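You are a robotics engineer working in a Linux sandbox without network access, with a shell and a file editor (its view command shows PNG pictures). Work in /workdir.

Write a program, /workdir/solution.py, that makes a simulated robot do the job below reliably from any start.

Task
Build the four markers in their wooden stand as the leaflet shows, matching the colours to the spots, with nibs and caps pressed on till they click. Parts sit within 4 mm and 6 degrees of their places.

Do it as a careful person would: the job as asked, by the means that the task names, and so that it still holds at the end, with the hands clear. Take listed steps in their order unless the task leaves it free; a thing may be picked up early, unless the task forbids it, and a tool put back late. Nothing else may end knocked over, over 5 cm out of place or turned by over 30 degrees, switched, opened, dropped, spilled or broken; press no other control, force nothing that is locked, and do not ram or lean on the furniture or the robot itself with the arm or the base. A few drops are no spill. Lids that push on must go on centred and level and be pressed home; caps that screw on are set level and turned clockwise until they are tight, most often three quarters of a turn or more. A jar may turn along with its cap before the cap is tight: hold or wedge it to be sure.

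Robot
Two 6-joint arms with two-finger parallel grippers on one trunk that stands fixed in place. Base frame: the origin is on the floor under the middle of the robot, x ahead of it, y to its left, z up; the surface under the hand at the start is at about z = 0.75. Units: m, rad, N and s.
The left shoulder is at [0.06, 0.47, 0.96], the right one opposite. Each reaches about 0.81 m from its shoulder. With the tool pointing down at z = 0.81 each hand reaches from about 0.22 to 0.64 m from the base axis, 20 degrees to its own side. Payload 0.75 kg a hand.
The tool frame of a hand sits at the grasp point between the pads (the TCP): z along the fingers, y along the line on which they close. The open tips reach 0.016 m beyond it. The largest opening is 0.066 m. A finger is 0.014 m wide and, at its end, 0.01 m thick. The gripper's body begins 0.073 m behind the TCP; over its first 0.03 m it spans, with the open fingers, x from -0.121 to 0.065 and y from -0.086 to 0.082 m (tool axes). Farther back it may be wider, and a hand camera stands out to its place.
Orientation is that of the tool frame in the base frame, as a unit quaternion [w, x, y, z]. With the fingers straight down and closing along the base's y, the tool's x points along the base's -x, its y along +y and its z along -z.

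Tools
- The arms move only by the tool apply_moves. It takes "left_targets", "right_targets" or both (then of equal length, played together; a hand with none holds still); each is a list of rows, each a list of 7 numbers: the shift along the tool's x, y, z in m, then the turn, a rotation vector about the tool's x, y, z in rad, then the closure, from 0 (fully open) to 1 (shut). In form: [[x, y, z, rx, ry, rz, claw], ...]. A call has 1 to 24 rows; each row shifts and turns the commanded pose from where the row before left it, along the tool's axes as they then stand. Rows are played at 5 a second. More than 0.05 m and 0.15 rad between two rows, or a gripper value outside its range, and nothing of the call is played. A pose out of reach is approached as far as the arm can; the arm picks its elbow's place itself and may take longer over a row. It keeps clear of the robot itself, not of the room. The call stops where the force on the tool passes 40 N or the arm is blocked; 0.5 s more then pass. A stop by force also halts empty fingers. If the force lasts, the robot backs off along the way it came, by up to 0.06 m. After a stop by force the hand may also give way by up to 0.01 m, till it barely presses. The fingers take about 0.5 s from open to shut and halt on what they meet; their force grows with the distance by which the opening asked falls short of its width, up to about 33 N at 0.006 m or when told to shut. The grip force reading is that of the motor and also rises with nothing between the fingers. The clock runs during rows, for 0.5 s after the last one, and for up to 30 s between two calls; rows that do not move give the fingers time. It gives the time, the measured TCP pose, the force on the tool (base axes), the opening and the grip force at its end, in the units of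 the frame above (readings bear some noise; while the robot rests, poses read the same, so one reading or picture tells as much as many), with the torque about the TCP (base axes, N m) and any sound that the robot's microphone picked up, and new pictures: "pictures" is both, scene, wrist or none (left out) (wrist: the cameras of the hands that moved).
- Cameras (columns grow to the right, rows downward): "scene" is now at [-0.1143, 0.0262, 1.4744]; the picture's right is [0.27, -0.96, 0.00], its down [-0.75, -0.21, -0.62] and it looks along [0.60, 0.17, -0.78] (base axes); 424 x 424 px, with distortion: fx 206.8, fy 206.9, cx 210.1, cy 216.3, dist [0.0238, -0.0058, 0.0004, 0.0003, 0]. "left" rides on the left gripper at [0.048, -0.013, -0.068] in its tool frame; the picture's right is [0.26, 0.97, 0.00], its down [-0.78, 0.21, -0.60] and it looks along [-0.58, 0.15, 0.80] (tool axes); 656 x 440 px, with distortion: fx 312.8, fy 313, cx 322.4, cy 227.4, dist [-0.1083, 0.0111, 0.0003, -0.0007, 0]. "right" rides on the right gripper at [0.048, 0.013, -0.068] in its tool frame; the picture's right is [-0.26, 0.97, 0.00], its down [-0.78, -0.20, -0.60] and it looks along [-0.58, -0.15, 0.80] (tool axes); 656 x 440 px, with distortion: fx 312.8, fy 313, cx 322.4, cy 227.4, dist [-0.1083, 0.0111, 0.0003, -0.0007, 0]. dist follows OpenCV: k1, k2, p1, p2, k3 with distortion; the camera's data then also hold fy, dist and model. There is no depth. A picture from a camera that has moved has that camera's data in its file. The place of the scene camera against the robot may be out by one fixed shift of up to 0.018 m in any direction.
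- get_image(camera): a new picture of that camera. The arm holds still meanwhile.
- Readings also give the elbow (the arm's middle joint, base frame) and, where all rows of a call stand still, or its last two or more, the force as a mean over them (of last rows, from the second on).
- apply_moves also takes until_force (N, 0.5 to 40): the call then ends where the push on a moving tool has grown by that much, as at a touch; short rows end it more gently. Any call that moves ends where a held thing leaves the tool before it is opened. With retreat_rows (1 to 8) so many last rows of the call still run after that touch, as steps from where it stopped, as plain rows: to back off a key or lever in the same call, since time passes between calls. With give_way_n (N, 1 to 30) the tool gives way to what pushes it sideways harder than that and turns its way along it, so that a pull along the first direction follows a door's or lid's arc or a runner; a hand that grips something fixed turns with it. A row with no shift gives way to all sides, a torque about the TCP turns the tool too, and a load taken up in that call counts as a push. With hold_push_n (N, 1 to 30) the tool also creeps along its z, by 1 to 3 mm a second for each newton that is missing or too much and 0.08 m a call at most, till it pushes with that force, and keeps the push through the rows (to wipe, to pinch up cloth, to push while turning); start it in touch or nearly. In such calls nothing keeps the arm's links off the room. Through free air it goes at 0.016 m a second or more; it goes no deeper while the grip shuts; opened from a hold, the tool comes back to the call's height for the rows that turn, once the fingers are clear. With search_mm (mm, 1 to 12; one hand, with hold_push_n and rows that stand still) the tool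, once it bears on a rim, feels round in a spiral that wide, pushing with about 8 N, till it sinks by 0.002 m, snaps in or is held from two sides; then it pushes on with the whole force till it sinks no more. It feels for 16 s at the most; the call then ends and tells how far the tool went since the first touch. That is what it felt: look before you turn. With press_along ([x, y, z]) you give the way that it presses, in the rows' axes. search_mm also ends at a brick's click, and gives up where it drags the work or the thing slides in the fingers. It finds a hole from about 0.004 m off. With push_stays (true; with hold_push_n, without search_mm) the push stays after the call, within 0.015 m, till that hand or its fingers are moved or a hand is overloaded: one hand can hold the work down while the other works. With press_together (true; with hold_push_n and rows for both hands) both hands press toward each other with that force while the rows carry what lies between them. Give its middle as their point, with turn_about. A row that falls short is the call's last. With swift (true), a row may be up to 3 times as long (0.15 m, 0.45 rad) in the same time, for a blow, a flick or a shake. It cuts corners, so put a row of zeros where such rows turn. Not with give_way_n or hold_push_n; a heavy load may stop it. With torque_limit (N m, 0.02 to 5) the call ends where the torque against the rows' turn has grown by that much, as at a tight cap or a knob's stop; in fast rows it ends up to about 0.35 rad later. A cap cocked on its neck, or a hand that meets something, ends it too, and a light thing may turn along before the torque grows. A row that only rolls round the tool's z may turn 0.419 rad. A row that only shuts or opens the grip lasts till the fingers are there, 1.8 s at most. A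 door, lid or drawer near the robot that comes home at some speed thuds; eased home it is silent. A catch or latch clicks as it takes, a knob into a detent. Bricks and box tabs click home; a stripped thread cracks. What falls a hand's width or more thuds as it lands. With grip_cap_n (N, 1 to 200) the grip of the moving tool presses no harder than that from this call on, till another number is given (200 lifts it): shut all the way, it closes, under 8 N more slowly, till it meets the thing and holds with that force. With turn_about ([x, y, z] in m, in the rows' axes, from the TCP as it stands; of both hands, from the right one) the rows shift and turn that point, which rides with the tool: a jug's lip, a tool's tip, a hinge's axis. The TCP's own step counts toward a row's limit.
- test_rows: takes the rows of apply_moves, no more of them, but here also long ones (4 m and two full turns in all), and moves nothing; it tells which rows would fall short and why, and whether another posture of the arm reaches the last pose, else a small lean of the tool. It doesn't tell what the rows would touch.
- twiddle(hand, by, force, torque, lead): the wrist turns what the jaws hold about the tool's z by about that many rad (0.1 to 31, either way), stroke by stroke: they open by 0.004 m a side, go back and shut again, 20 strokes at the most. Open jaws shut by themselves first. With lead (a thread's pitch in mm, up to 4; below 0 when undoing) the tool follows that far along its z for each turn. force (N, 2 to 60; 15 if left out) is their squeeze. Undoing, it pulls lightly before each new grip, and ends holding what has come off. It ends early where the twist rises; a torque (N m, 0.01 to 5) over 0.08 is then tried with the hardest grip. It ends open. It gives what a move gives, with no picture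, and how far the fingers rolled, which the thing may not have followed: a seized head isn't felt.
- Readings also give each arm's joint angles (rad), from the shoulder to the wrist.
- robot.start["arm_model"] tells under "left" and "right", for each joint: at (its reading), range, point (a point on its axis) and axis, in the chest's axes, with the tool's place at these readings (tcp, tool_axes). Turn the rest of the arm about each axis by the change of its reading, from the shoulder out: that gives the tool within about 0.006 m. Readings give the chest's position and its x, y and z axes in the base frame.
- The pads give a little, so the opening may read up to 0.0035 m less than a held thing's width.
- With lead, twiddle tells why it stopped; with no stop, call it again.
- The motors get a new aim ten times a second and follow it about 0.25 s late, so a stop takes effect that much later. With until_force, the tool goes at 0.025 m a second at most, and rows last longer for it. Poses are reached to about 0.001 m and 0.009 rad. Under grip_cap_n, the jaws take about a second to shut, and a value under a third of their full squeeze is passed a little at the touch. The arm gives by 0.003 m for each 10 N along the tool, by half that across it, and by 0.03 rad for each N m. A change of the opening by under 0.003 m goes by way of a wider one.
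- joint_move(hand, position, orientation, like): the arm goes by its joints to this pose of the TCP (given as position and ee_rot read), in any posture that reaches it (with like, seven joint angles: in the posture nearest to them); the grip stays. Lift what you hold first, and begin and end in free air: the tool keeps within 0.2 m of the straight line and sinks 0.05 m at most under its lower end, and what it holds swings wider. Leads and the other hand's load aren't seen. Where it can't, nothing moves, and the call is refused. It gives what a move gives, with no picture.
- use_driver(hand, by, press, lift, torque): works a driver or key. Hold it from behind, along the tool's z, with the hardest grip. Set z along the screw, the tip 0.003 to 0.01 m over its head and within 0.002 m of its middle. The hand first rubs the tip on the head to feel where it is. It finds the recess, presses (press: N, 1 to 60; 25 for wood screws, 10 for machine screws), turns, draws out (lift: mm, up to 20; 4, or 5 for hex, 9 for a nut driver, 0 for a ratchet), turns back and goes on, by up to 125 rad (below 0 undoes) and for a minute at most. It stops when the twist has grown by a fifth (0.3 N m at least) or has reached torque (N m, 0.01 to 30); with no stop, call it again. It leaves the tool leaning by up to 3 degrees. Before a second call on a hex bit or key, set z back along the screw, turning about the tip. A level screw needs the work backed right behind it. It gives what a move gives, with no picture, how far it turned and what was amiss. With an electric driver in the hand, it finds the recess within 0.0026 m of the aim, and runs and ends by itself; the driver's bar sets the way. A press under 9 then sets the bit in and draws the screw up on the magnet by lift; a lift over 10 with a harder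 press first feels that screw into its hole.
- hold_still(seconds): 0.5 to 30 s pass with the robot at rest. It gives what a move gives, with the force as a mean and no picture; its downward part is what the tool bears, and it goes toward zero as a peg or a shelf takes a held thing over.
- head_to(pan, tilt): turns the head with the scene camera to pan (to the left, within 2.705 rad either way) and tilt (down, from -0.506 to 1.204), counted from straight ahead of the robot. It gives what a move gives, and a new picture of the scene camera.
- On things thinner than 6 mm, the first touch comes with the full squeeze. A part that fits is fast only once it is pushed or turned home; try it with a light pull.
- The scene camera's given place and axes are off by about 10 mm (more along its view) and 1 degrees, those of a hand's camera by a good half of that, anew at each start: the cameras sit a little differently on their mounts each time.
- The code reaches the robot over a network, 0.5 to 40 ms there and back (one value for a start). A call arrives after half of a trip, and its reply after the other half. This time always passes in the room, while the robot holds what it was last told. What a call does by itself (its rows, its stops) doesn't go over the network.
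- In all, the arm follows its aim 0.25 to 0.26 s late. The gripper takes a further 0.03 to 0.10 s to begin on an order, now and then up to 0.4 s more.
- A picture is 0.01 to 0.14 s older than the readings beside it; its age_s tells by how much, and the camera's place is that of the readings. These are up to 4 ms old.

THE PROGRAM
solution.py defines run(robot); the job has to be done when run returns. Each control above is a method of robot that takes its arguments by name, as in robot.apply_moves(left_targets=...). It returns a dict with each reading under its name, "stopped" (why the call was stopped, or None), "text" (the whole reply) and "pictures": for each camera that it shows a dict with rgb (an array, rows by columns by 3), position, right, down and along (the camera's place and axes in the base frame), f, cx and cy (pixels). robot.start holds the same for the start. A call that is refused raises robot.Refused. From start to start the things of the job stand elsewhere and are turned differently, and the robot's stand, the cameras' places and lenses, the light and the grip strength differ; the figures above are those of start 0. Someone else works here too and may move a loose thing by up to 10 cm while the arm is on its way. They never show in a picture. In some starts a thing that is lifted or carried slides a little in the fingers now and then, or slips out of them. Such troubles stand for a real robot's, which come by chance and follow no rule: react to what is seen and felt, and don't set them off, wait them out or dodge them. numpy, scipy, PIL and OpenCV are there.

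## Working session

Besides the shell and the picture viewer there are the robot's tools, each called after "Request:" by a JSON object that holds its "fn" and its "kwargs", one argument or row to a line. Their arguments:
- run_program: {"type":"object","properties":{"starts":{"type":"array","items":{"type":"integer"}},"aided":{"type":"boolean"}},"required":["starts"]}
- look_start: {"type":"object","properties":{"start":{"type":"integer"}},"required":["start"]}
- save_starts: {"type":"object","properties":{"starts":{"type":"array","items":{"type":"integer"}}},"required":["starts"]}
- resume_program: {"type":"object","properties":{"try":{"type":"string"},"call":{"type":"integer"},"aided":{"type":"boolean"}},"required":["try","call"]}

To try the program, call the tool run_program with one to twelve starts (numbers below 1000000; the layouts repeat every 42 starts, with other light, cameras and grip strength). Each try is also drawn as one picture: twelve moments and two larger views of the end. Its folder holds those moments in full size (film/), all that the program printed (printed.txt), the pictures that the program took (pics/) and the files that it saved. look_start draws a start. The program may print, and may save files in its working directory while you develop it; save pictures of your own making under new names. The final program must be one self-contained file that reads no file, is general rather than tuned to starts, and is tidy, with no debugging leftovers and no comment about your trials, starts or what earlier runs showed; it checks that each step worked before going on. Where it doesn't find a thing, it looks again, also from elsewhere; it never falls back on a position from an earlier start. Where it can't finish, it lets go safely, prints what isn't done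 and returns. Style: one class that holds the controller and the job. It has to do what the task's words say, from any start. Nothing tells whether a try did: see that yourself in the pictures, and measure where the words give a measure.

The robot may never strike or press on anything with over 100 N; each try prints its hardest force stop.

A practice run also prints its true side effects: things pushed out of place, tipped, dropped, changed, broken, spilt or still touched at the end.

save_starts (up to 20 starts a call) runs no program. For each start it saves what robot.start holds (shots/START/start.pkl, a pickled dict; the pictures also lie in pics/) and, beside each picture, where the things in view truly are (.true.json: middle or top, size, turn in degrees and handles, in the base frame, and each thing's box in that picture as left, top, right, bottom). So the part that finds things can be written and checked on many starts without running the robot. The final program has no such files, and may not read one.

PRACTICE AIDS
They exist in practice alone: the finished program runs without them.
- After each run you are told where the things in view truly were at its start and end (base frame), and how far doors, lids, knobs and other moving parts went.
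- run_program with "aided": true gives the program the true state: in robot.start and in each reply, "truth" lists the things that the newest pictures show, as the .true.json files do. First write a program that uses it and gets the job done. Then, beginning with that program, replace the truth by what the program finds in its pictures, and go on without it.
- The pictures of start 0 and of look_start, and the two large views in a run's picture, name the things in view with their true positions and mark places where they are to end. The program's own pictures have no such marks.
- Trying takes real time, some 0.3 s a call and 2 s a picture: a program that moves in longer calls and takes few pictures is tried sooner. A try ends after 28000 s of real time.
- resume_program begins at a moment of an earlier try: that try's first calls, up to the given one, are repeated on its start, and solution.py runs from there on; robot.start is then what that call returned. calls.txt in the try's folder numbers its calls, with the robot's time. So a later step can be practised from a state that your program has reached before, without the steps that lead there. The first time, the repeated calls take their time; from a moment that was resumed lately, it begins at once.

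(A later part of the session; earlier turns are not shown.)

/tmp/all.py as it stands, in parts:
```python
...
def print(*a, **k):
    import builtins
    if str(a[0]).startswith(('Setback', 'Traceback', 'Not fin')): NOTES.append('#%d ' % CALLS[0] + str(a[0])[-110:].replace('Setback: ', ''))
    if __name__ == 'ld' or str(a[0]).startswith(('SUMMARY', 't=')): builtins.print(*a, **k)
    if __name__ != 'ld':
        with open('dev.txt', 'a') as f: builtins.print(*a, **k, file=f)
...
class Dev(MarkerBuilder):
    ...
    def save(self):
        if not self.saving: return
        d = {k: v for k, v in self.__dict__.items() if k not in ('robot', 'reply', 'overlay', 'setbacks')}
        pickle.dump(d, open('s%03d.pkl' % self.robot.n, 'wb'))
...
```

View /tmp/a.png

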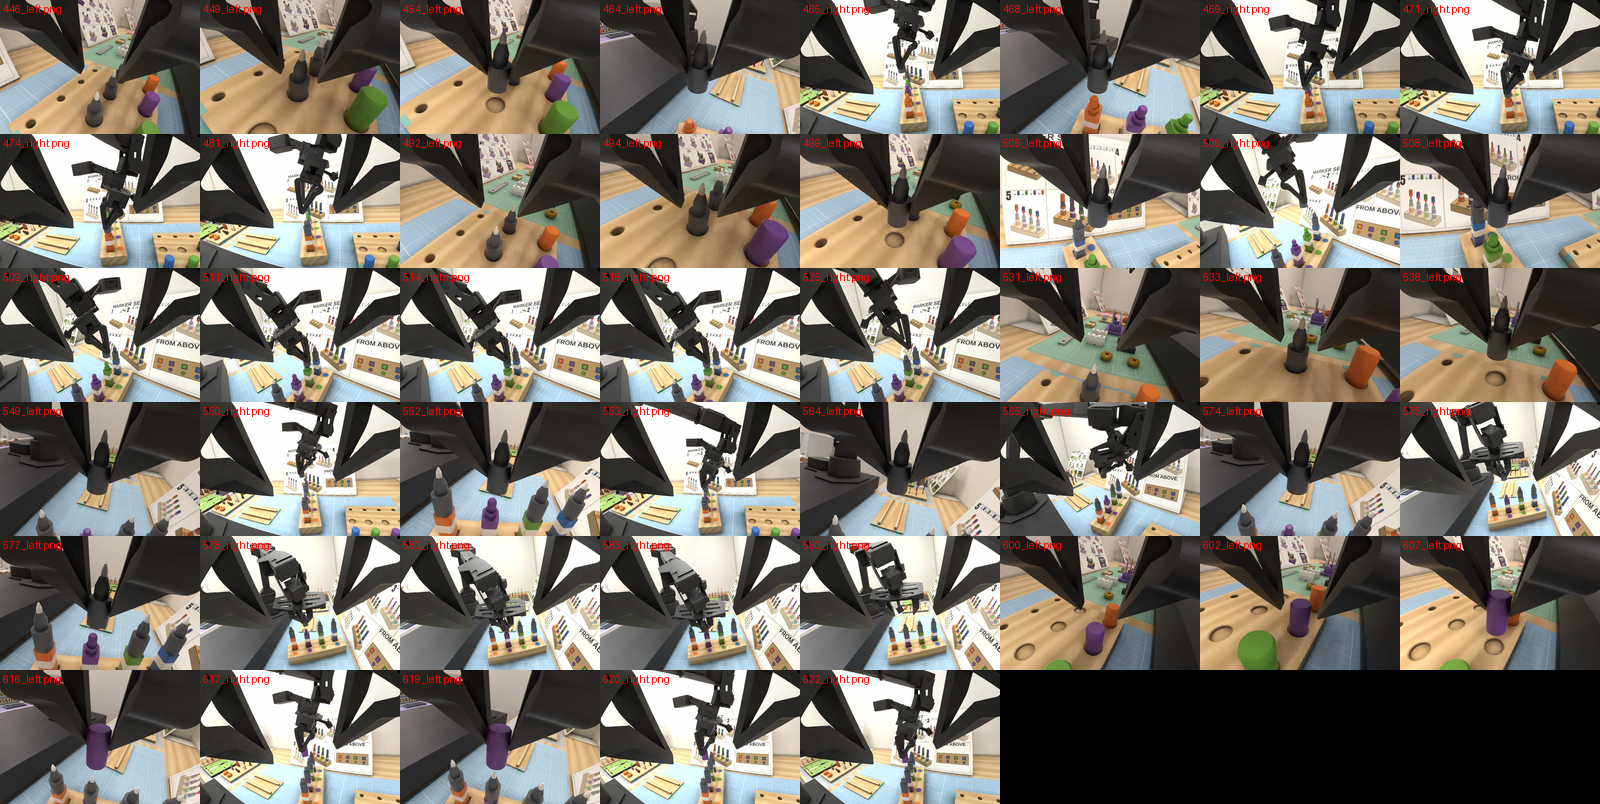

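Request:
{"fn": "run_program", "kwargs": {
  "starts": [230163,231718,233276,234835,236391,237950,239508,241064,242623,244182,245739,247296]
}}

```text
start 230163: the program ran to its end; ended at 1021 s after 682 calls; force stops 0; side effects: none; picture: runs/068_start230163/film.png
truly, at the start (base frame, m): marker stand middle [0.372, 0.086, 0.768], turned -123.0 degrees; orange marker barrel middle [0.356, 0.267, 0.775], turned -94.0 degrees; orange ink cartridge middle [0.42, -0.155, 0.802], turned -90.0 degrees; purple marker barrel middle [0.361, 0.367, 0.775], turned -89.0 degrees; purple ink cartridge middle [0.42, -0.255, 0.802], turned -90.0 degrees; green marker barrel middle [0.362, 0.225, 0.775], turned -90.0 degrees; green ink cartridge middle [0.42, -0.105, 0.802], turned -90.0 degrees; blue marker barrel middle [0.361, 0.313, 0.775], turned -90.0 degrees; blue ink cartridge middle [0.42, -0.205, 0.802], turned -90.0 degrees; marker nib middle [0.36, -0.105, 0.797], turned -90.0 degrees; orange round cap middle [0.3, -0.255, 0.789], turned -90.0 degrees; marker nib middle [0.36, -0.155, 0.797], turned -90.0 degrees; purple round cap middle [0.3, -0.205, 0.789], turned -90.0 degrees; marker nib middle [0.36, -0.205, 0.797], turned -90.0 degrees; green round cap middle [0.3, -0.155, 0.789], turned -90.0 degrees; marker nib middle [0.36, -0.255, 0.797], turned -90.0 degrees
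truly, at the end (base frame, m): marker stand middle [0.369, 0.079, 0.768], turned -124.0 degrees; orange marker barrel middle [0.421, 0.142, 0.802], turned -124.0 degrees; purple marker barrel middle [0.391, 0.097, 0.802], turned -124.0 degrees; green marker barrel middle [0.361, 0.052, 0.802], turned -124.0 degrees; blue marker barrel middle [0.331, 0.007, 0.802], turned -124.0 degrees; marker nib middle [0.421, 0.142, 0.865], turned -49.0 degrees; orange round cap middle [0.421, 0.142, 0.883], turned -78.0 degrees; marker nib middle [0.331, 0.007, 0.865], turned 146.0 degrees; purple round cap middle [0.391, 0.097, 0.883], turned 131.0 degrees; marker nib middle [0.391, 0.097, 0.865], turned 161.0 degrees; green round cap middle [0.361, 0.052, 0.883], turned 56.0 degrees; marker nib middle [0.361, 0.052, 0.865], turned 161.0 degrees; blue round cap middle [0.331, 0.007, 0.883], turned 115.0 degrees; wooden pumpkin middle [0.31, 0.59, 0.775], turned -90.0 degrees; wooden pumpkin middle [0.31, 0.53, 0.775], turned -90.0 degrees; plywood gravestone middle [0.358, 0.602, 0.779], turned -90.0 degrees

start 231718: the program ran to its end; ended at 1113 s after 727 calls; force stops 0; side effects: none; picture: runs/068_start231718/film.png
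truly, at the start (base frame, m): marker stand middle [0.363, 0.125, 0.768], turned 93.0 degrees; orange marker barrel middle [0.359, 0.33, 0.775], turned -95.0 degrees; orange ink cartridge middle [0.42, -0.105, 0.802], turned -90.0 degrees; purple marker barrel middle [0.361, 0.416, 0.775], turned -90.0 degrees; purple ink cartridge middle [0.42, -0.205, 0.802], turned -90.0 degrees; green marker barrel middle [0.362, 0.275, 0.775], turned -90.0 degrees; green ink cartridge middle [0.42, -0.055, 0.802], turned -90.0 degrees; blue marker barrel middle [0.362, 0.375, 0.775], turned -90.0 degrees; blue ink cartridge middle [0.42, -0.155, 0.802], turned -90.0 degrees; marker nib middle [0.36, -0.055, 0.797], turned -90.0 degrees; orange round cap middle [0.3, -0.205, 0.789], turned -90.0 degrees; marker nib middle [0.36, -0.105, 0.797], turned -90.0 degrees; purple round cap middle [0.3, -0.155, 0.789], turned -90.0 degrees; marker nib middle [0.36, -0.155, 0.797], turned -90.0 degrees; green round cap middle [0.3, -0.105, 0.789], turned -90.0 degrees; marker nib middle [0.36, -0.205, 0.797], turned -90.0 degrees
truly, at the end (base frame, m): marker stand middle [0.363, 0.123, 0.768], turned 93.0 degrees; orange marker barrel middle [0.359, 0.042, 0.802], turned -177.0 degrees; purple marker barrel middle [0.358, 0.096, 0.802], turned -177.0 degrees; green marker barrel middle [0.355, 0.149, 0.802], turned -177.0 degrees; blue marker barrel middle [0.353, 0.203, 0.802], turned -87.0 degrees; marker nib middle [0.353, 0.203, 0.865], turned -155.0 degrees; orange round cap middle [0.359, 0.042, 0.883], turned 45.0 degrees; marker nib middle [0.358, 0.096, 0.865], turned -76.0 degrees; purple round cap middle [0.358, 0.096, 0.883], turned 77.0 degrees; marker nib middle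 [0.355, 0.149, 0.865], turned 138.0 degrees; green round cap middle [0.355, 0.149, 0.883], turned -88.0 degrees; marker nib middle [0.359, 0.042, 0.865], turned 152.0 degrees; blue round cap middle [0.352, 0.203, 0.883], turned -88.0 degrees; wooden pumpkin middle [0.31, 0.58, 0.775], turned -90.0 degrees; crimper frame middle [0.333, -0.585, 0.803], turned -90.0 degrees; plywood bat middle [0.358, 0.572, 0.772], turned -90.0 degrees
Setback: the orange barrel or its seat has shifted
Setback: the purple barrel or its seat has shifted
Setback: the nib did not go in

start 233276: the program ran to its end; ended at 1035 s after 700 calls; force stops 0; side effects: none; picture: runs/068_start233276/film.png
truly, at the start (base frame, m): marker stand middle [0.354, 0.151, 0.768], turned -1.0 degrees; orange marker barrel middle [0.362, 0.375, 0.775], turned -90.0 degrees; orange ink cartridge middle [0.42, -0.055, 0.802], turned -90.0 degrees; purple marker barrel middle [0.358, 0.473, 0.775], turned -90.0 degrees; purple ink cartridge middle [0.42, -0.155, 0.802], turned -90.0 degrees; green marker barrel middle [0.36, 0.334, 0.775], turned -93.0 degrees; green ink cartridge middle [0.42, -0.005, 0.802], turned -90.0 degrees; blue marker barrel middle [0.362, 0.425, 0.775], turned -90.0 degrees; blue ink cartridge middle [0.42, -0.105, 0.802], turned -90.0 degrees; marker nib middle [0.36, -0.005, 0.797], turned -90.0 degrees; orange round cap middle [0.3, -0.155, 0.789], turned -90.0 degrees; marker nib middle [0.36, -0.055, 0.797], turned -90.0 degrees; purple round cap middle [0.3, -0.105, 0.789], turned -90.0 degrees; marker nib middle [0.36, -0.105, 0.797], turned -90.0 degrees; green round cap middle [0.3, -0.055, 0.789], turned -90.0 degrees; marker nib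 middle [0.36, -0.155, 0.797], turned -90.0 degrees
truly, at the end (base frame, m): marker stand middle [0.355, 0.15, 0.768], turned -1.0 degrees; orange marker barrel middle [0.274, 0.159, 0.802], turned -1.0 degrees; purple marker barrel middle [0.328, 0.158, 0.802], turned 179.0 degrees; green marker barrel middle [0.382, 0.157, 0.802], turned -91.0 degrees; blue marker barrel middle [0.436, 0.156, 0.802], turned -91.0 degrees; marker nib middle [0.436, 0.156, 0.865], turned -91.0 degrees; orange round cap middle [0.274, 0.159, 0.883], turned 42.0 degrees; marker nib middle [0.382, 0.157, 0.865], turned -62.0 degrees; purple round cap middle [0.328, 0.158, 0.883], turned -77.0 degrees; marker nib middle [0.328, 0.158, 0.865], turned -62.0 degrees; green round cap middle [0.382, 0.157, 0.883], turned -121.0 degrees; marker nib middle [0.274, 0.159, 0.865], turned 164.0 degrees; blue round cap middle [0.436, 0.156, 0.883], turned -65.0 degrees; crimper frame middle [0.333, -0.535, 0.803], turned -90.0 degrees; wooden pumpkin middle [0.31, 0.63, 0.775], turned -90.0 degrees; plywood bat middle [0.358, 0.622, 0.772], turned -90.0 degrees

start 234835: the program ran to its end; ended at 911 s after 650 calls; force stops 0; side effects: none; picture: runs/068_start234835/film.png
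truly, at the start (base frame, m): marker stand middle [0.446, 0.103, 0.768], turned -27.0 degrees; orange marker barrel middle [0.413, 0.324, 0.775], turned -86.0 degrees; orange ink cartridge middle [0.47, -0.105, 0.802], turned -90.0 degrees; purple marker barrel middle [0.413, 0.414, 0.775], turned -91.0 degrees; purple ink cartridge middle [0.47, -0.205, 0.802], turned -90.0 degrees; green marker barrel middle [0.417, 0.266, 0.775], turned -87.0 degrees; green ink cartridge middle [0.47, -0.055, 0.802], turned -90.0 degrees; blue marker barrel middle [0.412, 0.375, 0.775], turned -90.0 degrees; blue ink cartridge middle [0.47, -0.155, 0.802], turned -90.0 degrees; marker nib middle [0.41, -0.055, 0.797], turned -90.0 degrees; orange round cap middle [0.35, -0.205, 0.789], turned -90.0 degrees; marker nib middle [0.41, -0.105, 0.797], turned -90.0 degrees; purple round cap middle [0.35, -0.155, 0.789], turned -90.0 degrees; marker nib middle [0.41, -0.155, 0.797], turned -90.0 degrees; green round cap middle [0.35, -0.105, 0.789], turned -90.0 degrees; marker nib middle [0.41, -0.205, 0.797], turned -90.0 degrees
truly, at the end (base frame, m): marker stand middle [0.446, 0.102, 0.768], turned -28.0 degrees; orange marker barrel middle [0.378, 0.147, 0.802], turned -118.0 degrees; purple marker barrel middle [0.426, 0.121, 0.802], turned -118.0 degrees; green marker barrel middle [0.474, 0.096, 0.802], turned -118.0 degrees; blue marker barrel middle [0.522, 0.07, 0.802], turned -118.0 degrees; marker nib middle [0.522, 0.07, 0.865], turned -59.0 degrees; orange round cap middle [0.378, 0.147, 0.883], turned 168.0 degrees; marker nib middle [0.474, 0.096, 0.865], turned -58.0 degrees; purple round cap middle [0.426, 0.121, 0.883], turned 167.0 degrees; marker nib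 middle [0.426, 0.121, 0.865], turned -163.0 degrees; green round cap middle [0.474, 0.096, 0.883], turned -73.0 degrees; marker nib middle [0.378, 0.147, 0.865], turned -178.0 degrees; blue round cap middle [0.522, 0.07, 0.883], turned -59.0 degrees; wooden pumpkin middle [0.36, 0.58, 0.775], turned -90.0 degrees; wooden pumpkin middle [0.36, 0.64, 0.775], turned -90.0 degrees; plywood bat middle [0.408, 0.572, 0.772], turned -90.0 degrees

start 236391: the program ran to its end; ended at 1045 s after 695 calls; force stops 0; side effects: none; picture: runs/068_start236391/film.png
truly, at the start (base frame, m): marker stand middle [0.288, 0.229, 0.768], turned -104.0 degrees; orange marker barrel middle [0.362, 0.425, 0.775], turned -90.0 degrees; orange ink cartridge middle [0.42, -0.005, 0.802], turned -90.0 degrees; purple marker barrel middle [0.364, 0.516, 0.775], turned -84.0 degrees; purple ink cartridge middle [0.42, -0.105, 0.802], turned -90.0 degrees; green marker barrel middle [0.357, 0.383, 0.775], turned -94.0 degrees; green ink cartridge middle [0.42, 0.045, 0.802], turned -90.0 degrees; blue marker barrel middle [0.362, 0.475, 0.775], turned -90.0 degrees; blue ink cartridge middle [0.42, -0.055, 0.802], turned -90.0 degrees; marker nib middle [0.36, 0.045, 0.797], turned -90.0 degrees; orange round cap middle [0.3, -0.105, 0.789], turned -90.0 degrees; marker nib middle [0.36, -0.005, 0.797], turned -90.0 degrees; purple round cap middle [0.3, -0.055, 0.789], turned -90.0 degrees; marker nib middle [0.36, -0.055, 0.797], turned -90.0 degrees; green round cap middle [0.3, -0.005, 0.789], turned -90.0 degrees; marker nib middle [0.36, -0.105, 0.797], turned -90.0 degrees
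truly, at the end (base frame, m): marker stand middle [0.288, 0.229, 0.768], turned -104.0 degrees; orange marker barrel middle [0.316, 0.305, 0.802], turned 166.0 degrees; purple marker barrel middle [0.302, 0.253, 0.802], turned 166.0 degrees; green marker barrel middle [0.288, 0.2, 0.802], turned 166.0 degrees; blue marker barrel middle [0.275, 0.148, 0.802], turned 166.0 degrees; marker nib middle [0.275, 0.148, 0.865], turned -104.0 degrees; orange round cap middle [0.316, 0.305, 0.883], turned -46.0 degrees; marker nib middle [0.316, 0.305, 0.865], turned 75.0 degrees; purple round cap middle [0.302, 0.253, 0.883], turned 136.0 degrees; marker nib middle [0.302, 0.253, 0.865], turned 151.0 degrees; green round cap middle [0.288, 0.2, 0.883], turned 151.0 degrees; marker nib middle [0.288, 0.2, 0.865], turned -158.0 degrees; blue round cap middle [0.275, 0.148, 0.883], turned 46.0 degrees; hand wheel middle [0.29, -0.676, 0.78], turned -131.0 degrees; crimper frame middle [0.333, -0.485, 0.803], turned -90.0 degrees; rubber roller middle [0.365, -0.691, 0.773], turned 180.0 degrees

start 237950: the program ran to its end; ended at 936 s after 649 calls; force stops 0; side effects: none; picture: runs/068_start237950/film.png
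truly, at the start (base frame, m): marker stand middle [0.496, 0.016, 0.768], turned -63.0 degrees; orange marker barrel middle [0.412, 0.229, 0.775], turned -90.0 degrees; orange ink cartridge middle [0.47, -0.205, 0.802], turned -90.0 degrees; purple marker barrel middle [0.409, 0.323, 0.775], turned -76.0 degrees; purple ink cartridge middle [0.47, -0.305, 0.802], turned -90.0 degrees; green marker barrel middle [0.405, 0.175, 0.775], turned -94.0 degrees; green ink cartridge middle [0.47, -0.155, 0.802], turned -90.0 degrees; blue marker barrel middle [0.406, 0.273, 0.775], turned -94.0 degrees; blue ink cartridge middle [0.47, -0.255, 0.802], turned -90.0 degrees; marker nib middle [0.41, -0.155, 0.797], turned -90.0 degrees; orange round cap middle [0.35, -0.305, 0.789], turned -90.0 degrees; marker nib middle [0.41, -0.205, 0.797], turned -90.0 degrees; purple round cap middle [0.35, -0.255, 0.789], turned -90.0 degrees; marker nib middle [0.41, -0.255, 0.797], turned -90.0 degrees; green round cap middle [0.35, -0.205, 0.789], turned -90.0 degrees; marker nib middle [0.41, -0.305, 0.797], turned -90.0 degrees
truly, at the end (base frame, m): marker stand middle [0.498, 0.015, 0.768], turned -63.0 degrees; orange marker barrel middle [0.468, 0.091, 0.802], turned -153.0 degrees; purple marker barrel middle [0.492, 0.043, 0.802], turned -153.0 degrees; green marker barrel middle [0.517, -0.005, 0.802], turned -153.0 degrees; blue marker barrel middle [0.541, -0.053, 0.802], turned -154.0 degrees; marker nib middle [0.517, -0.005, 0.865], turned 162.0 degrees; orange round cap middle [0.468, 0.091, 0.883], turned -65.0 degrees; marker nib middle [0.492, 0.043, 0.865], turned 161.0 degrees; purple round cap middle [0.492, 0.043, 0.883], turned 130.0 degrees; marker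 nib middle [0.541, -0.053, 0.865], turned 117.0 degrees; green round cap middle [0.517, -0.005, 0.883], turned 57.0 degrees; marker nib middle [0.468, 0.091, 0.865], turned 67.0 degrees; blue round cap middle [0.541, -0.053, 0.883], turned 25.0 degrees; wooden pumpkin middle [0.36, 0.54, 0.775], turned -90.0 degrees; wooden pumpkin middle [0.36, 0.48, 0.775], turned -90.0 degrees; plywood gravestone middle [0.408, 0.552, 0.779], turned -90.0 degrees

start 239508: the program ran to its end; ended at 939 s after 654 calls; force stops 0; side effects: none; picture: runs/068_start239508/film.png
truly, at the start (base frame, m): marker stand middle [0.46, 0.12, 0.768], turned -10.0 degrees; orange marker barrel middle [0.458, 0.276, 0.775], turned -90.0 degrees; orange ink cartridge middle [0.52, -0.155, 0.802], turned -90.0 degrees; purple marker barrel middle [0.463, 0.375, 0.775], turned -81.0 degrees; purple ink cartridge middle [0.52, -0.255, 0.802], turned -90.0 degrees; green marker barrel middle [0.455, 0.221, 0.775], turned -91.0 degrees; green ink cartridge middle [0.52, -0.105, 0.802], turned -90.0 degrees; blue marker barrel middle [0.465, 0.314, 0.775], turned -92.0 degrees; blue ink cartridge middle [0.52, -0.205, 0.802], turned -90.0 degrees; marker nib middle [0.46, -0.105, 0.797], turned -90.0 degrees; orange round cap middle [0.4, -0.255, 0.789], turned -90.0 degrees; marker nib middle [0.46, -0.155, 0.797], turned -90.0 degrees; purple round cap middle [0.4, -0.205, 0.789], turned -90.0 degrees; marker nib middle [0.46, -0.205, 0.797], turned -90.0 degrees; green round cap middle [0.4, -0.155, 0.789], turned -90.0 degrees; marker nib middle [0.46, -0.255, 0.797], turned -90.0 degrees
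truly, at the end (base frame, m): marker stand middle [0.461, 0.12, 0.768], turned -10.0 degrees; orange marker barrel middle [0.383, 0.142, 0.802], turned -100.0 degrees; purple marker barrel middle [0.435, 0.133, 0.802], turned -100.0 degrees; green marker barrel middle [0.488, 0.123, 0.802], turned 170.0 degrees; blue marker barrel middle [0.542, 0.113, 0.802], turned -100.0 degrees; orange round cap middle [0.383, 0.142, 0.883], turned 171.0 degrees; marker nib middle [0.383, 0.142, 0.865], turned -144.0 degrees; purple round cap middle [0.435, 0.133, 0.883], turned -41.0 degrees; green round cap middle [0.488, 0.123, 0.883], turned 20.0 degrees; blue round cap middle [0.542, 0.113, 0.883], turned -71.0 degrees; wooden pumpkin middle [0.41, 0.53, 0.775], turned -90.0 degrees; wooden pumpkin middle [0.41, 0.59, 0.775], turned -90.0 degrees; bearing cap middle [0.405, -0.5, 0.759], turned -90.0 degrees; plywood gravestone middle [0.458, 0.602, 0.779], turned -90.0 degrees; plywood bat middle [0.458, 0.522, 0.772], turned -90.0 degrees; crimper frame middle [0.433, -0.635, 0.803], turned -90.0 degrees

start 241064: the program ran to its end; ended at 947 s after 659 calls; force stops 0; side effects: none; picture: runs/068_start241064/film.png
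truly, at the start (base frame, m): marker stand middle [0.535, 0.052, 0.768], turned 156.0 degrees; orange marker barrel middle [0.512, 0.275, 0.775], turned -90.0 degrees; purple marker barrel middle [0.512, 0.375, 0.775], turned -90.0 degrees; green marker barrel middle [0.513, 0.221, 0.775], turned -94.0 degrees; blue marker barrel middle [0.514, 0.332, 0.775], turned -87.0 degrees; orange round cap middle [0.45, -0.255, 0.789], turned -90.0 degrees; marker nib middle [0.51, -0.155, 0.797], turned -90.0 degrees; purple round cap middle [0.45, -0.205, 0.789], turned -90.0 degrees; marker nib middle [0.51, -0.205, 0.797], turned -90.0 degrees; green round cap middle [0.45, -0.155, 0.789], turned -90.0 degrees; marker nib middle [0.51, -0.255, 0.797], turned -90.0 degrees; blue round cap middle [0.45, -0.105, 0.789], turned -90.0 degrees; hand wheel middle [0.44, -0.826, 0.78], turned -131.0 degrees; crimper frame middle [0.483, -0.635, 0.803], turned -90.0 degrees; rubber roller middle [0.515, -0.841, 0.773], turned 180.0 degrees; bearing cap middle [0.455, -0.5, 0.759], turned -90.0 degrees
truly, at the end (base frame, m): marker stand middle [0.536, 0.05, 0.768], turned 155.0 degrees; orange marker barrel middle [0.606, 0.009, 0.802], turned -115.0 degrees; purple marker barrel middle [0.557, 0.032, 0.802], turned -115.0 degrees; green marker barrel middle [0.508, 0.055, 0.802], turned -115.0 degrees; blue marker barrel middle [0.46, 0.077, 0.802], turned -115.0 degrees; marker nib middle [0.557, 0.032, 0.865], turned -146.0 degrees; orange round cap middle [0.606, 0.009, 0.883], turned -56.0 degrees; marker nib middle [0.606, 0.009, 0.865], turned -163.0 degrees; purple round cap middle [0.557, 0.032, 0.883], turned 35.0 degrees; green round cap middle [0.508, 0.055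, 0.883], turned 19.0 degrees; blue round cap middle [0.46, 0.077, 0.883], turned -11.0 degrees; wooden pumpkin middle [0.46, 0.53, 0.775], turned -90.0 degrees; wooden pumpkin middle [0.46, 0.59, 0.775], turned -90.0 degrees; bearing cap middle [0.455, -0.5, 0.759], turned -90.0 degrees; crimper frame middle [0.483, -0.635, 0.803], turned -90.0 degrees; bearing cap middle [0.455, -0.445, 0.759], turned -90.0 degrees

start 242623: the program ran to its end; ended at 975 s after 674 calls; force stops 0; side effects: none; picture: runs/068_start242623/film.png
truly, at the start (base frame, m): marker stand middle [0.363, 0.122, 0.768], turned 150.0 degrees; orange marker barrel middle [0.362, 0.325, 0.775], turned -90.0 degrees; orange ink cartridge middle [0.42, -0.105, 0.802], turned -90.0 degrees; purple marker barrel middle [0.362, 0.425, 0.775], turned -90.0 degrees; purple ink cartridge middle [0.42, -0.205, 0.802], turned -90.0 degrees; green marker barrel middle [0.364, 0.273, 0.775], turned -87.0 degrees; green ink cartridge middle [0.42, -0.055, 0.802], turned -90.0 degrees; blue marker barrel middle [0.363, 0.385, 0.775], turned -91.0 degrees; blue ink cartridge middle [0.42, -0.155, 0.802], turned -90.0 degrees; marker nib middle [0.36, -0.055, 0.797], turned -90.0 degrees; orange round cap middle [0.3, -0.205, 0.789], turned -90.0 degrees; marker nib middle [0.36, -0.105, 0.797], turned -90.0 degrees; purple round cap middle [0.3, -0.155, 0.789], turned -90.0 degrees; marker nib middle [0.36, -0.155, 0.797], turned -90.0 degrees; green round cap middle [0.3, -0.105, 0.789], turned -90.0 degrees; marker nib middle [0.36, -0.205, 0.797], turned -90.0 degrees
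truly, at the end (base frame, m): marker stand middle [0.362, 0.117, 0.768], turned 150.0 degrees; orange marker barrel middle [0.43, 0.071, 0.802], turned -120.0 degrees; purple marker barrel middle [0.382, 0.097, 0.802], turned -119.0 degrees; green marker barrel middle [0.336, 0.124, 0.802], turned -119.0 degrees; blue marker barrel middle [0.289, 0.15, 0.802], turned 150.0 degrees; marker nib middle [0.43, 0.071, 0.865], turned -62.0 degrees; orange round cap middle [0.43, 0.071, 0.883], turned 133.0 degrees; purple round cap middle [0.382, 0.097, 0.883], turned 76.0 degrees; green round cap middle [0.336, 0.124, 0.883], turned -73.0 degrees; marker nib middle [0.382, 0.097, 0.865], turned 93.0 degrees; blue round cap middle [0.289, 0.15, 0.883], turned -90.0 degrees; wooden pumpkin middle [0.31, 0.58, 0.775], turned -90.0 degrees; plywood bat middle [0.358, 0.572, 0.772], turned -90.0 degrees; plywood ghost middle [0.4, 0.57, 0.788], turned -90.0 degrees; tall tree middle [0.442, 0.566, 0.809], turned -90.0 degrees; crimper frame middle [0.333, -0.585, 0.803], turned -90.0 degrees

start 244182: the program ran to its end; ended at 460 s after 250 calls; force stops 0; side effects: none; picture: runs/068_start244182/film.png
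truly, at the start (base frame, m): marker stand middle [0.357, 0.133, 0.768], turned -22.0 degrees; orange marker barrel middle [0.362, 0.375, 0.775], turned -90.0 degrees; orange ink cartridge middle [0.42, -0.055, 0.802], turned -90.0 degrees; purple marker barrel middle [0.366, 0.482, 0.775], turned -92.0 degrees; purple ink cartridge middle [0.42, -0.155, 0.802], turned -90.0 degrees; green marker barrel middle [0.356, 0.332, 0.775], turned -94.0 degrees; green ink cartridge middle [0.42, -0.005, 0.802], turned -90.0 degrees; blue marker barrel middle [0.357, 0.429, 0.775], turned -91.0 degrees; blue ink cartridge middle [0.42, -0.105, 0.802], turned -90.0 degrees; marker nib middle [0.36, -0.005, 0.797], turned -90.0 degrees; orange round cap middle [0.3, -0.155, 0.789], turned -90.0 degrees; marker nib middle [0.36, -0.055, 0.797], turned -90.0 degrees; purple round cap middle [0.3, -0.105, 0.789], turned -90.0 degrees; marker nib middle [0.36, -0.105, 0.797], turned -90.0 degrees; green round cap middle [0.3, -0.055, 0.789], turned -90.0 degrees; marker nib middle [0.36, -0.155, 0.797], turned -90.0 degrees
truly, at the end (base frame, m): marker stand middle [0.357, 0.133, 0.768], turned -22.0 degrees; orange marker barrel middle [0.285, 0.17, 0.802], turned 159.0 degrees; orange ink cartridge middle [0.42, -0.055, 0.802], turned -90.0 degrees; purple marker barrel middle [0.335, 0.15, 0.802], turned -112.0 degrees; purple ink cartridge middle [0.42, -0.155, 0.802], turned -90.0 degrees; green marker barrel middle [0.357, 0.237, 0.762], turned -90.0 degrees; green ink cartridge middle [0.42, -0.005, 0.802], turned -90.0 degrees; blue marker barrel middle [0.435, 0.109, 0.802], turned -112.0 degrees; blue ink cartridge middle [0.42, -0.105, 0.802], turned -90.0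 degrees; marker nib middle [0.36, -0.005, 0.797], turned -90.0 degrees; orange round cap middle [0.3, -0.155, 0.789], turned -90.0 degrees; marker nib middle [0.36, -0.055, 0.797], turned -90.0 degrees; purple round cap middle [0.3, -0.105, 0.789], turned -90.0 degrees; marker nib middle [0.36, -0.105, 0.797], turned -90.0 degrees; green round cap middle [0.3, -0.055, 0.789], turned -90.0 degrees; marker nib middle [0.36, -0.155, 0.797], turned -90.0 degrees
Setback: the green barrel slipped out
Setback: things have shifted around the green barrel
Setback: the hand met something on its way to the green barrel
Setback: no way to bring a barrel to its place
Setback: things have shifted around the green barrel
Setback: no way to bring a barrel to its place
Setback: things have shifted around the green barrel
Setback: no way to bring a barrel to its place
Not finished, as there were too many setbacks. Not in place: green barrel, orange cap, purple cap, green cap, blue cap, nib, nib, nib, nib, purple cartridge, blue cartridge, orange cartridge, green cartridge.

start 245739: the program ran to its end; ended at 1225 s after 842 calls; force stops 0; side effects: none; picture: runs/068_start245739/film.png
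truly, at the start (base frame, m): marker stand middle [0.576, 0.118, 0.768], turned -66.0 degrees; orange marker barrel middle [0.515, 0.324, 0.775], turned -92.0 degrees; orange ink cartridge middle [0.57, -0.105, 0.802], turned -90.0 degrees; purple marker barrel middle [0.508, 0.423, 0.775], turned -91.0 degrees; purple ink cartridge middle [0.57, -0.205, 0.802], turned -90.0 degrees; green marker barrel middle [0.507, 0.267, 0.775], turned -92.0 degrees; green ink cartridge middle [0.57, -0.055, 0.802], turned -90.0 degrees; blue marker barrel middle [0.507, 0.378, 0.775], turned -89.0 degrees; blue ink cartridge middle [0.57, -0.155, 0.802], turned -90.0 degrees; marker nib middle [0.51, -0.055, 0.797], turned -90.0 degrees; orange round cap middle [0.45, -0.205, 0.789], turned -90.0 degrees; marker nib middle [0.51, -0.105, 0.797], turned -90.0 degrees; purple round cap middle [0.45, -0.155, 0.789], turned -90.0 degrees; marker nib middle [0.51, -0.155, 0.797], turned -90.0 degrees; green round cap middle [0.45, -0.105, 0.789], turned -90.0 degrees; marker nib middle [0.51, -0.205, 0.797], turned -90.0 degrees
truly, at the end (base frame, m): marker stand middle [0.578, 0.116, 0.768], turned -67.0 degrees; orange marker barrel middle [0.554, 0.193, 0.802], turned -157.0 degrees; purple marker barrel middle [0.575, 0.143, 0.802], turned -67.0 degrees; green marker barrel middle [0.597, 0.094, 0.802], turned -157.0 degrees; blue marker barrel middle [0.618, 0.044, 0.802], turned -157.0 degrees; marker nib middle [0.554, 0.193, 0.865], turned -97.0 degrees; orange round cap middle [0.554, 0.193, 0.883], turned -157.0 degrees; purple round cap middle [0.575, 0.143, 0.883], turned -21.0 degrees; marker nib middle [0.575, 0.143, 0.865], turned 9.0 degrees; green round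 cap middle [0.597, 0.094, 0.883], turned -67.0 degrees; blue round cap middle [0.618, 0.044, 0.883], turned -52.0 degrees; wooden pumpkin middle [0.46, 0.58, 0.775], turned -90.0 degrees; wooden pumpkin middle [0.46, 0.64, 0.775], turned -90.0 degrees; crimper frame middle [0.483, -0.585, 0.803], turned -90.0 degrees; plywood bat middle [0.508, 0.572, 0.772], turned -90.0 degrees; bearing cap middle [0.455, -0.45, 0.759], turned -90.0 degrees

start 247296: the program ran to its end; ended at 937 s after 648 calls; force stops 0; side effects: none; picture: runs/068_start247296/film.png
truly, at the start (base frame, m): marker stand middle [0.46, 0.142, 0.768], turned 144.0 degrees; orange marker barrel middle [0.462, 0.368, 0.775], turned -89.0 degrees; orange ink cartridge middle [0.52, -0.055, 0.802], turned -90.0 degrees; purple marker barrel middle [0.462, 0.472, 0.775], turned -87.0 degrees; purple ink cartridge middle [0.52, -0.155, 0.802], turned -90.0 degrees; green marker barrel middle [0.46, 0.325, 0.775], turned -86.0 degrees; green ink cartridge middle [0.52, -0.005, 0.802], turned -90.0 degrees; blue marker barrel middle [0.465, 0.409, 0.775], turned -87.0 degrees; blue ink cartridge middle [0.52, -0.105, 0.802], turned -90.0 degrees; marker nib middle [0.46, -0.005, 0.797], turned -90.0 degrees; orange round cap middle [0.4, -0.155, 0.789], turned -90.0 degrees; marker nib middle [0.46, -0.055, 0.797], turned -90.0 degrees; purple round cap middle [0.4, -0.105, 0.789], turned -90.0 degrees; marker nib middle [0.46, -0.105, 0.797], turned -90.0 degrees; green round cap middle [0.4, -0.055, 0.789], turned -90.0 degrees; marker nib middle [0.46, -0.155, 0.797], turned -90.0 degrees
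truly, at the end (base frame, m): marker stand middle [0.461, 0.142, 0.768], turned 144.0 degrees; orange marker barrel middle [0.523, 0.089, 0.802], turned -126.0 degrees; purple marker barrel middle [0.479, 0.12, 0.802], turned -126.0 degrees; green marker barrel middle [0.435, 0.151, 0.802], turned -126.0 degrees; blue marker barrel middle [0.391, 0.183, 0.802], turned -127.0 degrees; marker nib middle [0.523, 0.089, 0.865], turned -81.0 degrees; orange round cap middle [0.523, 0.089, 0.883], turned -96.0 degrees; marker nib middle [0.479, 0.12, 0.865], turned -68.0 degrees; purple round cap middle [0.479, 0.12, 0.883], turned 8.0 degrees; marker nib middle [0.435, 0.151, 0.865], turned -120.0 degrees; green round cap middle [0.435, 0.151, 0.883], turned -67.0 degrees; marker nib middle [0.391, 0.183, 0.865], turned -112.0 degrees; blue round cap middle [0.391, 0.183, 0.883], turned -67.0 degrees; wooden pumpkin middle [0.41, 0.63, 0.775], turned -90.0 degrees; crimper frame middle [0.433, -0.535, 0.803], turned -90.0 degrees; plywood bat middle [0.458, 0.622, 0.772], turned -90.0 degrees
```

```bash
cd /workdir; python - <<'E'
import glob,os
from PIL import Image, ImageDraw
r='runs/068_start244182'
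P=sorted(glob.glob(r+'/pics/*.png'),key=lambda f:int(os.path.basename(f).split('_')[0]))[3:]
print(len(P),[os.path.basename(f)[:5] for f in P])
Q=P[-24:]
W=Image.new('RGB',(6*262,176*4))
for i,f in enumerate(Q):
    im=Image.open(f).convert('RGB').rotate(180).resize((262,176),Image.LANCZOS)
    ImageDraw.Draw(im).text((3,3),os.path.basename(f),fill=(255,0,0)); W.paste(im,((i%6)*262,(i//6)*176))
W.save('/tmp/a.png')
E
sed -n 150,347p src/d_move.py
```

```text
51 ['008_r', '012_r', '018_r', '024_l', '029_l', '035_l', '039_l', '044_l', '051_r', '059_l', '061_l', '068_l', '080_l', '081_r', '084_l', '085_r', '087_r', '097_r', '110_l', '112_l', '125_l', '129_l', '133_l', '138_l', '147_l', '158_l', '160_l', '166_l', '175_l', '176_r', '179_l', '180_r', '182_r', '191_r', '202_l', '204_l', '210_l', '219_l', '220_r', '223_l', '224_r', '226_r', '234_r', '247_l', '252_l', '255_l', '260_l', '271_l', '275_l', '278_l', '283_l']
    # ------------------------------------------------------------------------------------ planning

    def hand_balls(self, arm):
        """Balls in the tool's frame that cover a hand and what it holds."""
        balls = gripper_balls(arm.side, round(arm.opening or arm.width, 3))
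        if arm.held:
            part = part_balls(arm.held.kind)
            balls = np.vstack([balls, np.c_[apply(arm.held.base, part[:, :3]), part[:, 3]]])
        return balls

    def arm_balls(self, arm, q):
        """Balls in the base frame that cover a whole arm at the joint angles q."""
        links, hand = chain(arm.side, q), self.hand_balls(arm)
        limbs = np.vstack([np.linspace(links.points[k], links.points[k + 2], 7) for k in (0, 2)])
        return np.r_[np.c_[limbs, np.full(len(limbs), 55 * MM)], np.c_[apply(links.T, hand[:, :3]), hand[:, 3]]]

    def arms_gap(self, arm, way, other_q):
        """The least gap between an arm on its way and the other arm at given joint angles."""
        own, others = np.vstack([self.arm_balls(arm, q) for q in way]), self.arm_balls(self.other(arm), other_q)
        return np.min(cdist(own[:, :3], others[:, :3]) - own[:, 3:] - others[:, 3])

    def clearance(self, balls, poses, ignore=()):
        """For each pose, the least gap between the balls and the robot or the things on the bench.

        Fingertips have to come close to the table, the rack and the tray, so these count as 3 mm lower.
        """
        centres, radii = apply(poses, balls[:, :3]), balls[:, 3]
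        gaps = np.minimum(centres[..., 2] - TABLE + 3 * MM, gap_to_body(centres))
        for thing in self.solids():
            if thing in ignore or thing.parent in self.arms:
                continue
            offsets = centres - apply(thing.T, thing.shape.middle)
            close = np.einsum("...i,...i", offsets, offsets) < (thing.shape.radius + radii + 25 * MM) ** 2
            local = apply(inv(thing.T), centres[close])
            gap = np.min([(local @ walls[:, :3].T - walls[:, 3]).max(1) for walls in thing.shape.solids], 0)
            gaps[close] = np.minimum(gaps[close], gap + 3 * MM * (thing in (self.rack, self.tray)))
        return (gaps - radii).min(-1)

    def touchable(self, part, opening):
        """What the fingers may touch: the part and, if they are barely open, lying parts to wedge aside."""
        wedging = opening < 2 * RADIUS[part.kind] + 5 * MM
        return [other for other in self.parts if other is part or (wedging and abs(other.T[2, 2]) < 0.5)]

    def merit(self, arm, poses, opening, lift, ignore=()):
        """How well the arm can work at each pose and up to lift above it: 1 at best."""
        low = joints_for(arm.side, poses)
        Q = np.stack([low, joints_for(arm.side, raised(poses, lift), low)])
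        wrist = norm((poses[..., :3, 3] - HAND * poses[..., :3, 2] - SHOULDER[arm.side])[..., :2], axis=-1)
        elbow, bend = Q[..., 2].min(0), np.min(Q[..., 4] * np.sign(low[..., 4]), 0)
        room = np.minimum(Q - JOINT_RANGE[0], JOINT_RANGE[1] - Q).min((0, -1))
        spare = elbow - LEAST_BEND - 0.1 * self.caution
        margin = np.min([spare / 0.3, (bend - 0.12) / 0.25, room / 0.15 - 0.5, (wrist - 0.14) / 0.05], 0)
        for height in np.array([0, 15, 35]) * MM:
            fit = margin > 0
            gap = self.clearance(gripper_balls(arm.side, round(opening, 3)), raised(poses[fit], height), ignore)
            margin[fit] = np.minimum(margin[fit], (gap / MM + 1 - 3 * self.caution) / 6)
        comfort = np.minimum(margin, 1) - 0.08 * abs(low[..., 3]) - 0.15 * ramp(elbow, 1.3, 0.5)
        return np.where(margin > 0, comfort, -np.inf)

    def best_turns(self, arm, part, poses, grip, opening, lift):
        """For a part at each pose, the merit and the angle of the best turn of a grip about its axis."""
        from_above = np.arctan2(-poses[:, 2, 1, None], -poses[:, 2, 0, None])
        if part.kind == "barrel":
            standing, lying = np.arange(4) * 90 * DEG, np.round(from_above / (90 * DEG)) * 90 * DEG
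        else:
            standing, lying = np.arange(24) * 15 * DEG, from_above + np.linspace(-25, 25, 24) * DEG
        spins = np.where(poses[:, 2, 2, None] > 0.5, standing, lying)
        turns = np.tile(np.eye(4), (*spins.shape, 1, 1))
        turns[..., :3, :3] = Rotation.from_rotvec(spins.reshape(-1, 1) * UP).as_matrix().reshape(*spins.shape, 3, 3)
        merits = self.merit(arm, poses[:, None] @ turns @ grip, opening, lift, self.touchable(part, opening))
        return merits.max(1), spins[range(len(poses)), merits.argmax(1)]

    def takings(self, part, sources):
        """Each way to take a part, with its merit and its turn about the part for each source pose."""
        width = 2 * RADIUS[part.kind]
        if sources is None:
            yield part.parent, inv(part.base), [(None, np.ones(1), np.zeros(1))]
            return
        for arm, (tilt, height, depth) in product(self.arms, GRIPS[part.kind]):
            grip = pose(height * MM * UP, tool_axes(0, tilt * DEG)) @ pose([-2 * MM, 0, -depth * MM])
            ways = []
            for room, cost in FINGER_ROOM[:-1] if self.caution else FINGER_ROOM:
                merits, spins = self.best_turns(arm, part, sources, grip, width + room, LIFT[part.kind])
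                if merits.max() > -np.inf:
                    ways.append((width + room, merits - cost, spins))
                if merits.min() > 0.7:
                    break
            if ways:
                yield arm, grip, ways

    def plan_moves(self, part, seats, sources=None):
        """The best way to bring a part to each seat, or from each of several poses to one seat."""
        if sources is None and part.parent not in self.arms:
            sources = part.T[None]
        count = len(seats) if len(seats) > 1 or sources is None else len(sources)
        plans = [NO_PLAN] * count
        targets, entry = np.array([seat_pose(seat) for seat in seats]), seats[0].entry
        for arm, grip, ways in self.takings(part, sources):
            cost = abs(np.arccos(-grip[2, 2]) / DEG - 25) / 90 if entry else 0
            cost += 0.15 * min(part.failures, 3) * self.dice.uniform(-1, 1)
            for drop in seats[0].drops:
                setting, turns = self.best_turns(arm, part, raised(targets, drop), grip,
                                                 2 * RADIUS[part.kind] + 8 * MM, entry + 12 * MM - drop)
                for opening, taking, spins in ways:
                    merits = taking + setting - cost - 8 * drop
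                    for k in np.flatnonzero(merits > [plan.merit for plan in plans]):
                        i, j = k % len(spins), k % len(seats)
                        plans[k] = Record(merit=merits[k], part=part, arm=arm, opening=opening, seat=seats[j],
                                          drop=drop, grip=upright(yaw=spins[i]) @ grip, sequel=None,
                                          end=raised(targets[j], drop) @ upright(yaw=turns[j]) @ grip)
        return plans

    def rack_seats(self, part):
        """The free holes in the rack's row for a kind of part."""
        if part.kind not in RACK_ROWS:
            return []
        x, z = RACK_ROWS[part.kind]
        taken = [other.T[:3, 3] for other in self.parts if not other.lost]
        return [make_seat(self.rack, pose([x, y, z]), None, RACK_TOP - z, RACK_TOP - z) for y in RACK_COLUMNS
                if norm(taken - apply(self.rack.T, [x, y, z]), axis=1).min() > 0.02]

    def resting_places(self, part):
        """Groups of places, the safest first, where a part can wait for another grip or hand."""
        spots = [np.array([x, y, TABLE]) for x in self.rack.T[0, 3] + np.arange(-0.08, 0.11, 0.03)
                 for y in np.arange(self.rack.T[1, 3], self.tray.T[1, 3] + 0.05, 0.03)]
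        yaws = {"barrel": (0, 30, 60), "cartridge": ()}.get(part.kind, [0])
        standing = [upright(spot, yaw * DEG) for spot in spots for yaw in yaws]
        lying = [laid(part.kind, spot + RADIUS[part.kind] * UP, yaw * DEG)
                 for spot in spots for yaw in range(0, 360, 45)]
        if part.parent in self.arms and part.seen is False:
            standing = []
        else:
            yield self.rack_seats(part)
        for poses in (standing, lying):
            poses = np.reshape(poses, (-1, 4, 4))
            free = self.clearance(part_balls(part.kind), raised(poses, 15 * MM), [part]) > 15 * MM
            yield [make_seat(None, T) for T in poses[free]]

    def plan_relay(self, part, seat):
        """The first half of the best way to a seat by way of a resting place."""
        best = NO_PLAN
        for places in filter(None, self.resting_places(part)):
            firsts = [plan for plan in self.plan_moves(part, places) if plan is not NO_PLAN]
            sources = np.array([seat_pose(plan.seat) for plan in firsts])
            for first, second in zip(firsts, self.plan_moves(part, [seat], sources) if firsts else []):
                first.merit = min(first.merit, second.merit) + 0.1 * (first.merit + second.merit) - 0.6
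                first.sequel = second
                best = best_of([best, first])
            if best.merit > 0:
                break
        return best

    def seat_of(self, kind, hole):
        """Where a part belongs: the frame that bears it, its pose there, and its way in."""
        low, gate, entry = np.array(SEATS[kind]) * MM
        if kind == "barrel":
            parent, base = self.stand, pose([*HOLES[hole, :2], low])
        else:
            parent, base = self.parts[self.hole_colours[hole]], pose(low * UP)
        return make_seat(parent, base, hole, gate - low, entry - low, np.array(DROPS[kind]) * MM)

    def open_holes(self, kind):
        return [hole for hole in range(4) if not any(part.kind == kind and part.hole == hole for part in self.parts)]

    def plan_hole(self, kind, hole):
        """The best move toward filling a hole. A grip that keeps failing is given up."""
        seat, held = self.seat_of(kind, hole), [arm.held for arm in self.arms if arm.held]
        parts = [part for part in held or self.parts
                 if part.kind == kind and part.hole is None and part.colour in (DARK, self.hole_colours[hole])]
        best = best_of(self.plan_moves(part, [seat])[0] for part in parts if not (held and part.failures % 4 == 3))
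        if best.merit < 0.3:
            best = best_of([best, *(self.plan_relay(part, seat) for part in parts)])
        return best

    def next_move(self, kind):
        """The move that is easiest and least in the way of those that are still to come."""
        def blocks(plan, later):
            plan, later = plan.sequel or plan, later.sequel or later
            hand = gripper_balls(later.arm.side, 2 * RADIUS[kind] + 8 * MM)
            centres = apply(seat_pose(plan.seat), part_balls(kind)[:, :3])
            gaps = norm(apply(later.end, hand[:, :3]) - centres[:, None], axis=2) - hand[:, 3] - RADIUS[kind]
            return plan is not later and gaps.min() < 7 * MM

        plans = []
        for hole in self.open_holes(kind):
            for caution in (1, 0):
                self.caution = caution
                plan = self.plan_hole(kind, hole)
                if plan is not NO_PLAN:
                    plans.append(plan)
                    break
        self.caution = 1
        if not plans:
            for part in self.parts:
                part.lost |= part.kind == kind and part.parent is None
            raise Setback(f"no way to bring a {kind} to its place")
        return max(plans, key=lambda plan: plan.merit - 6 * sum(blocks(plan, later) for later in plans))
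```

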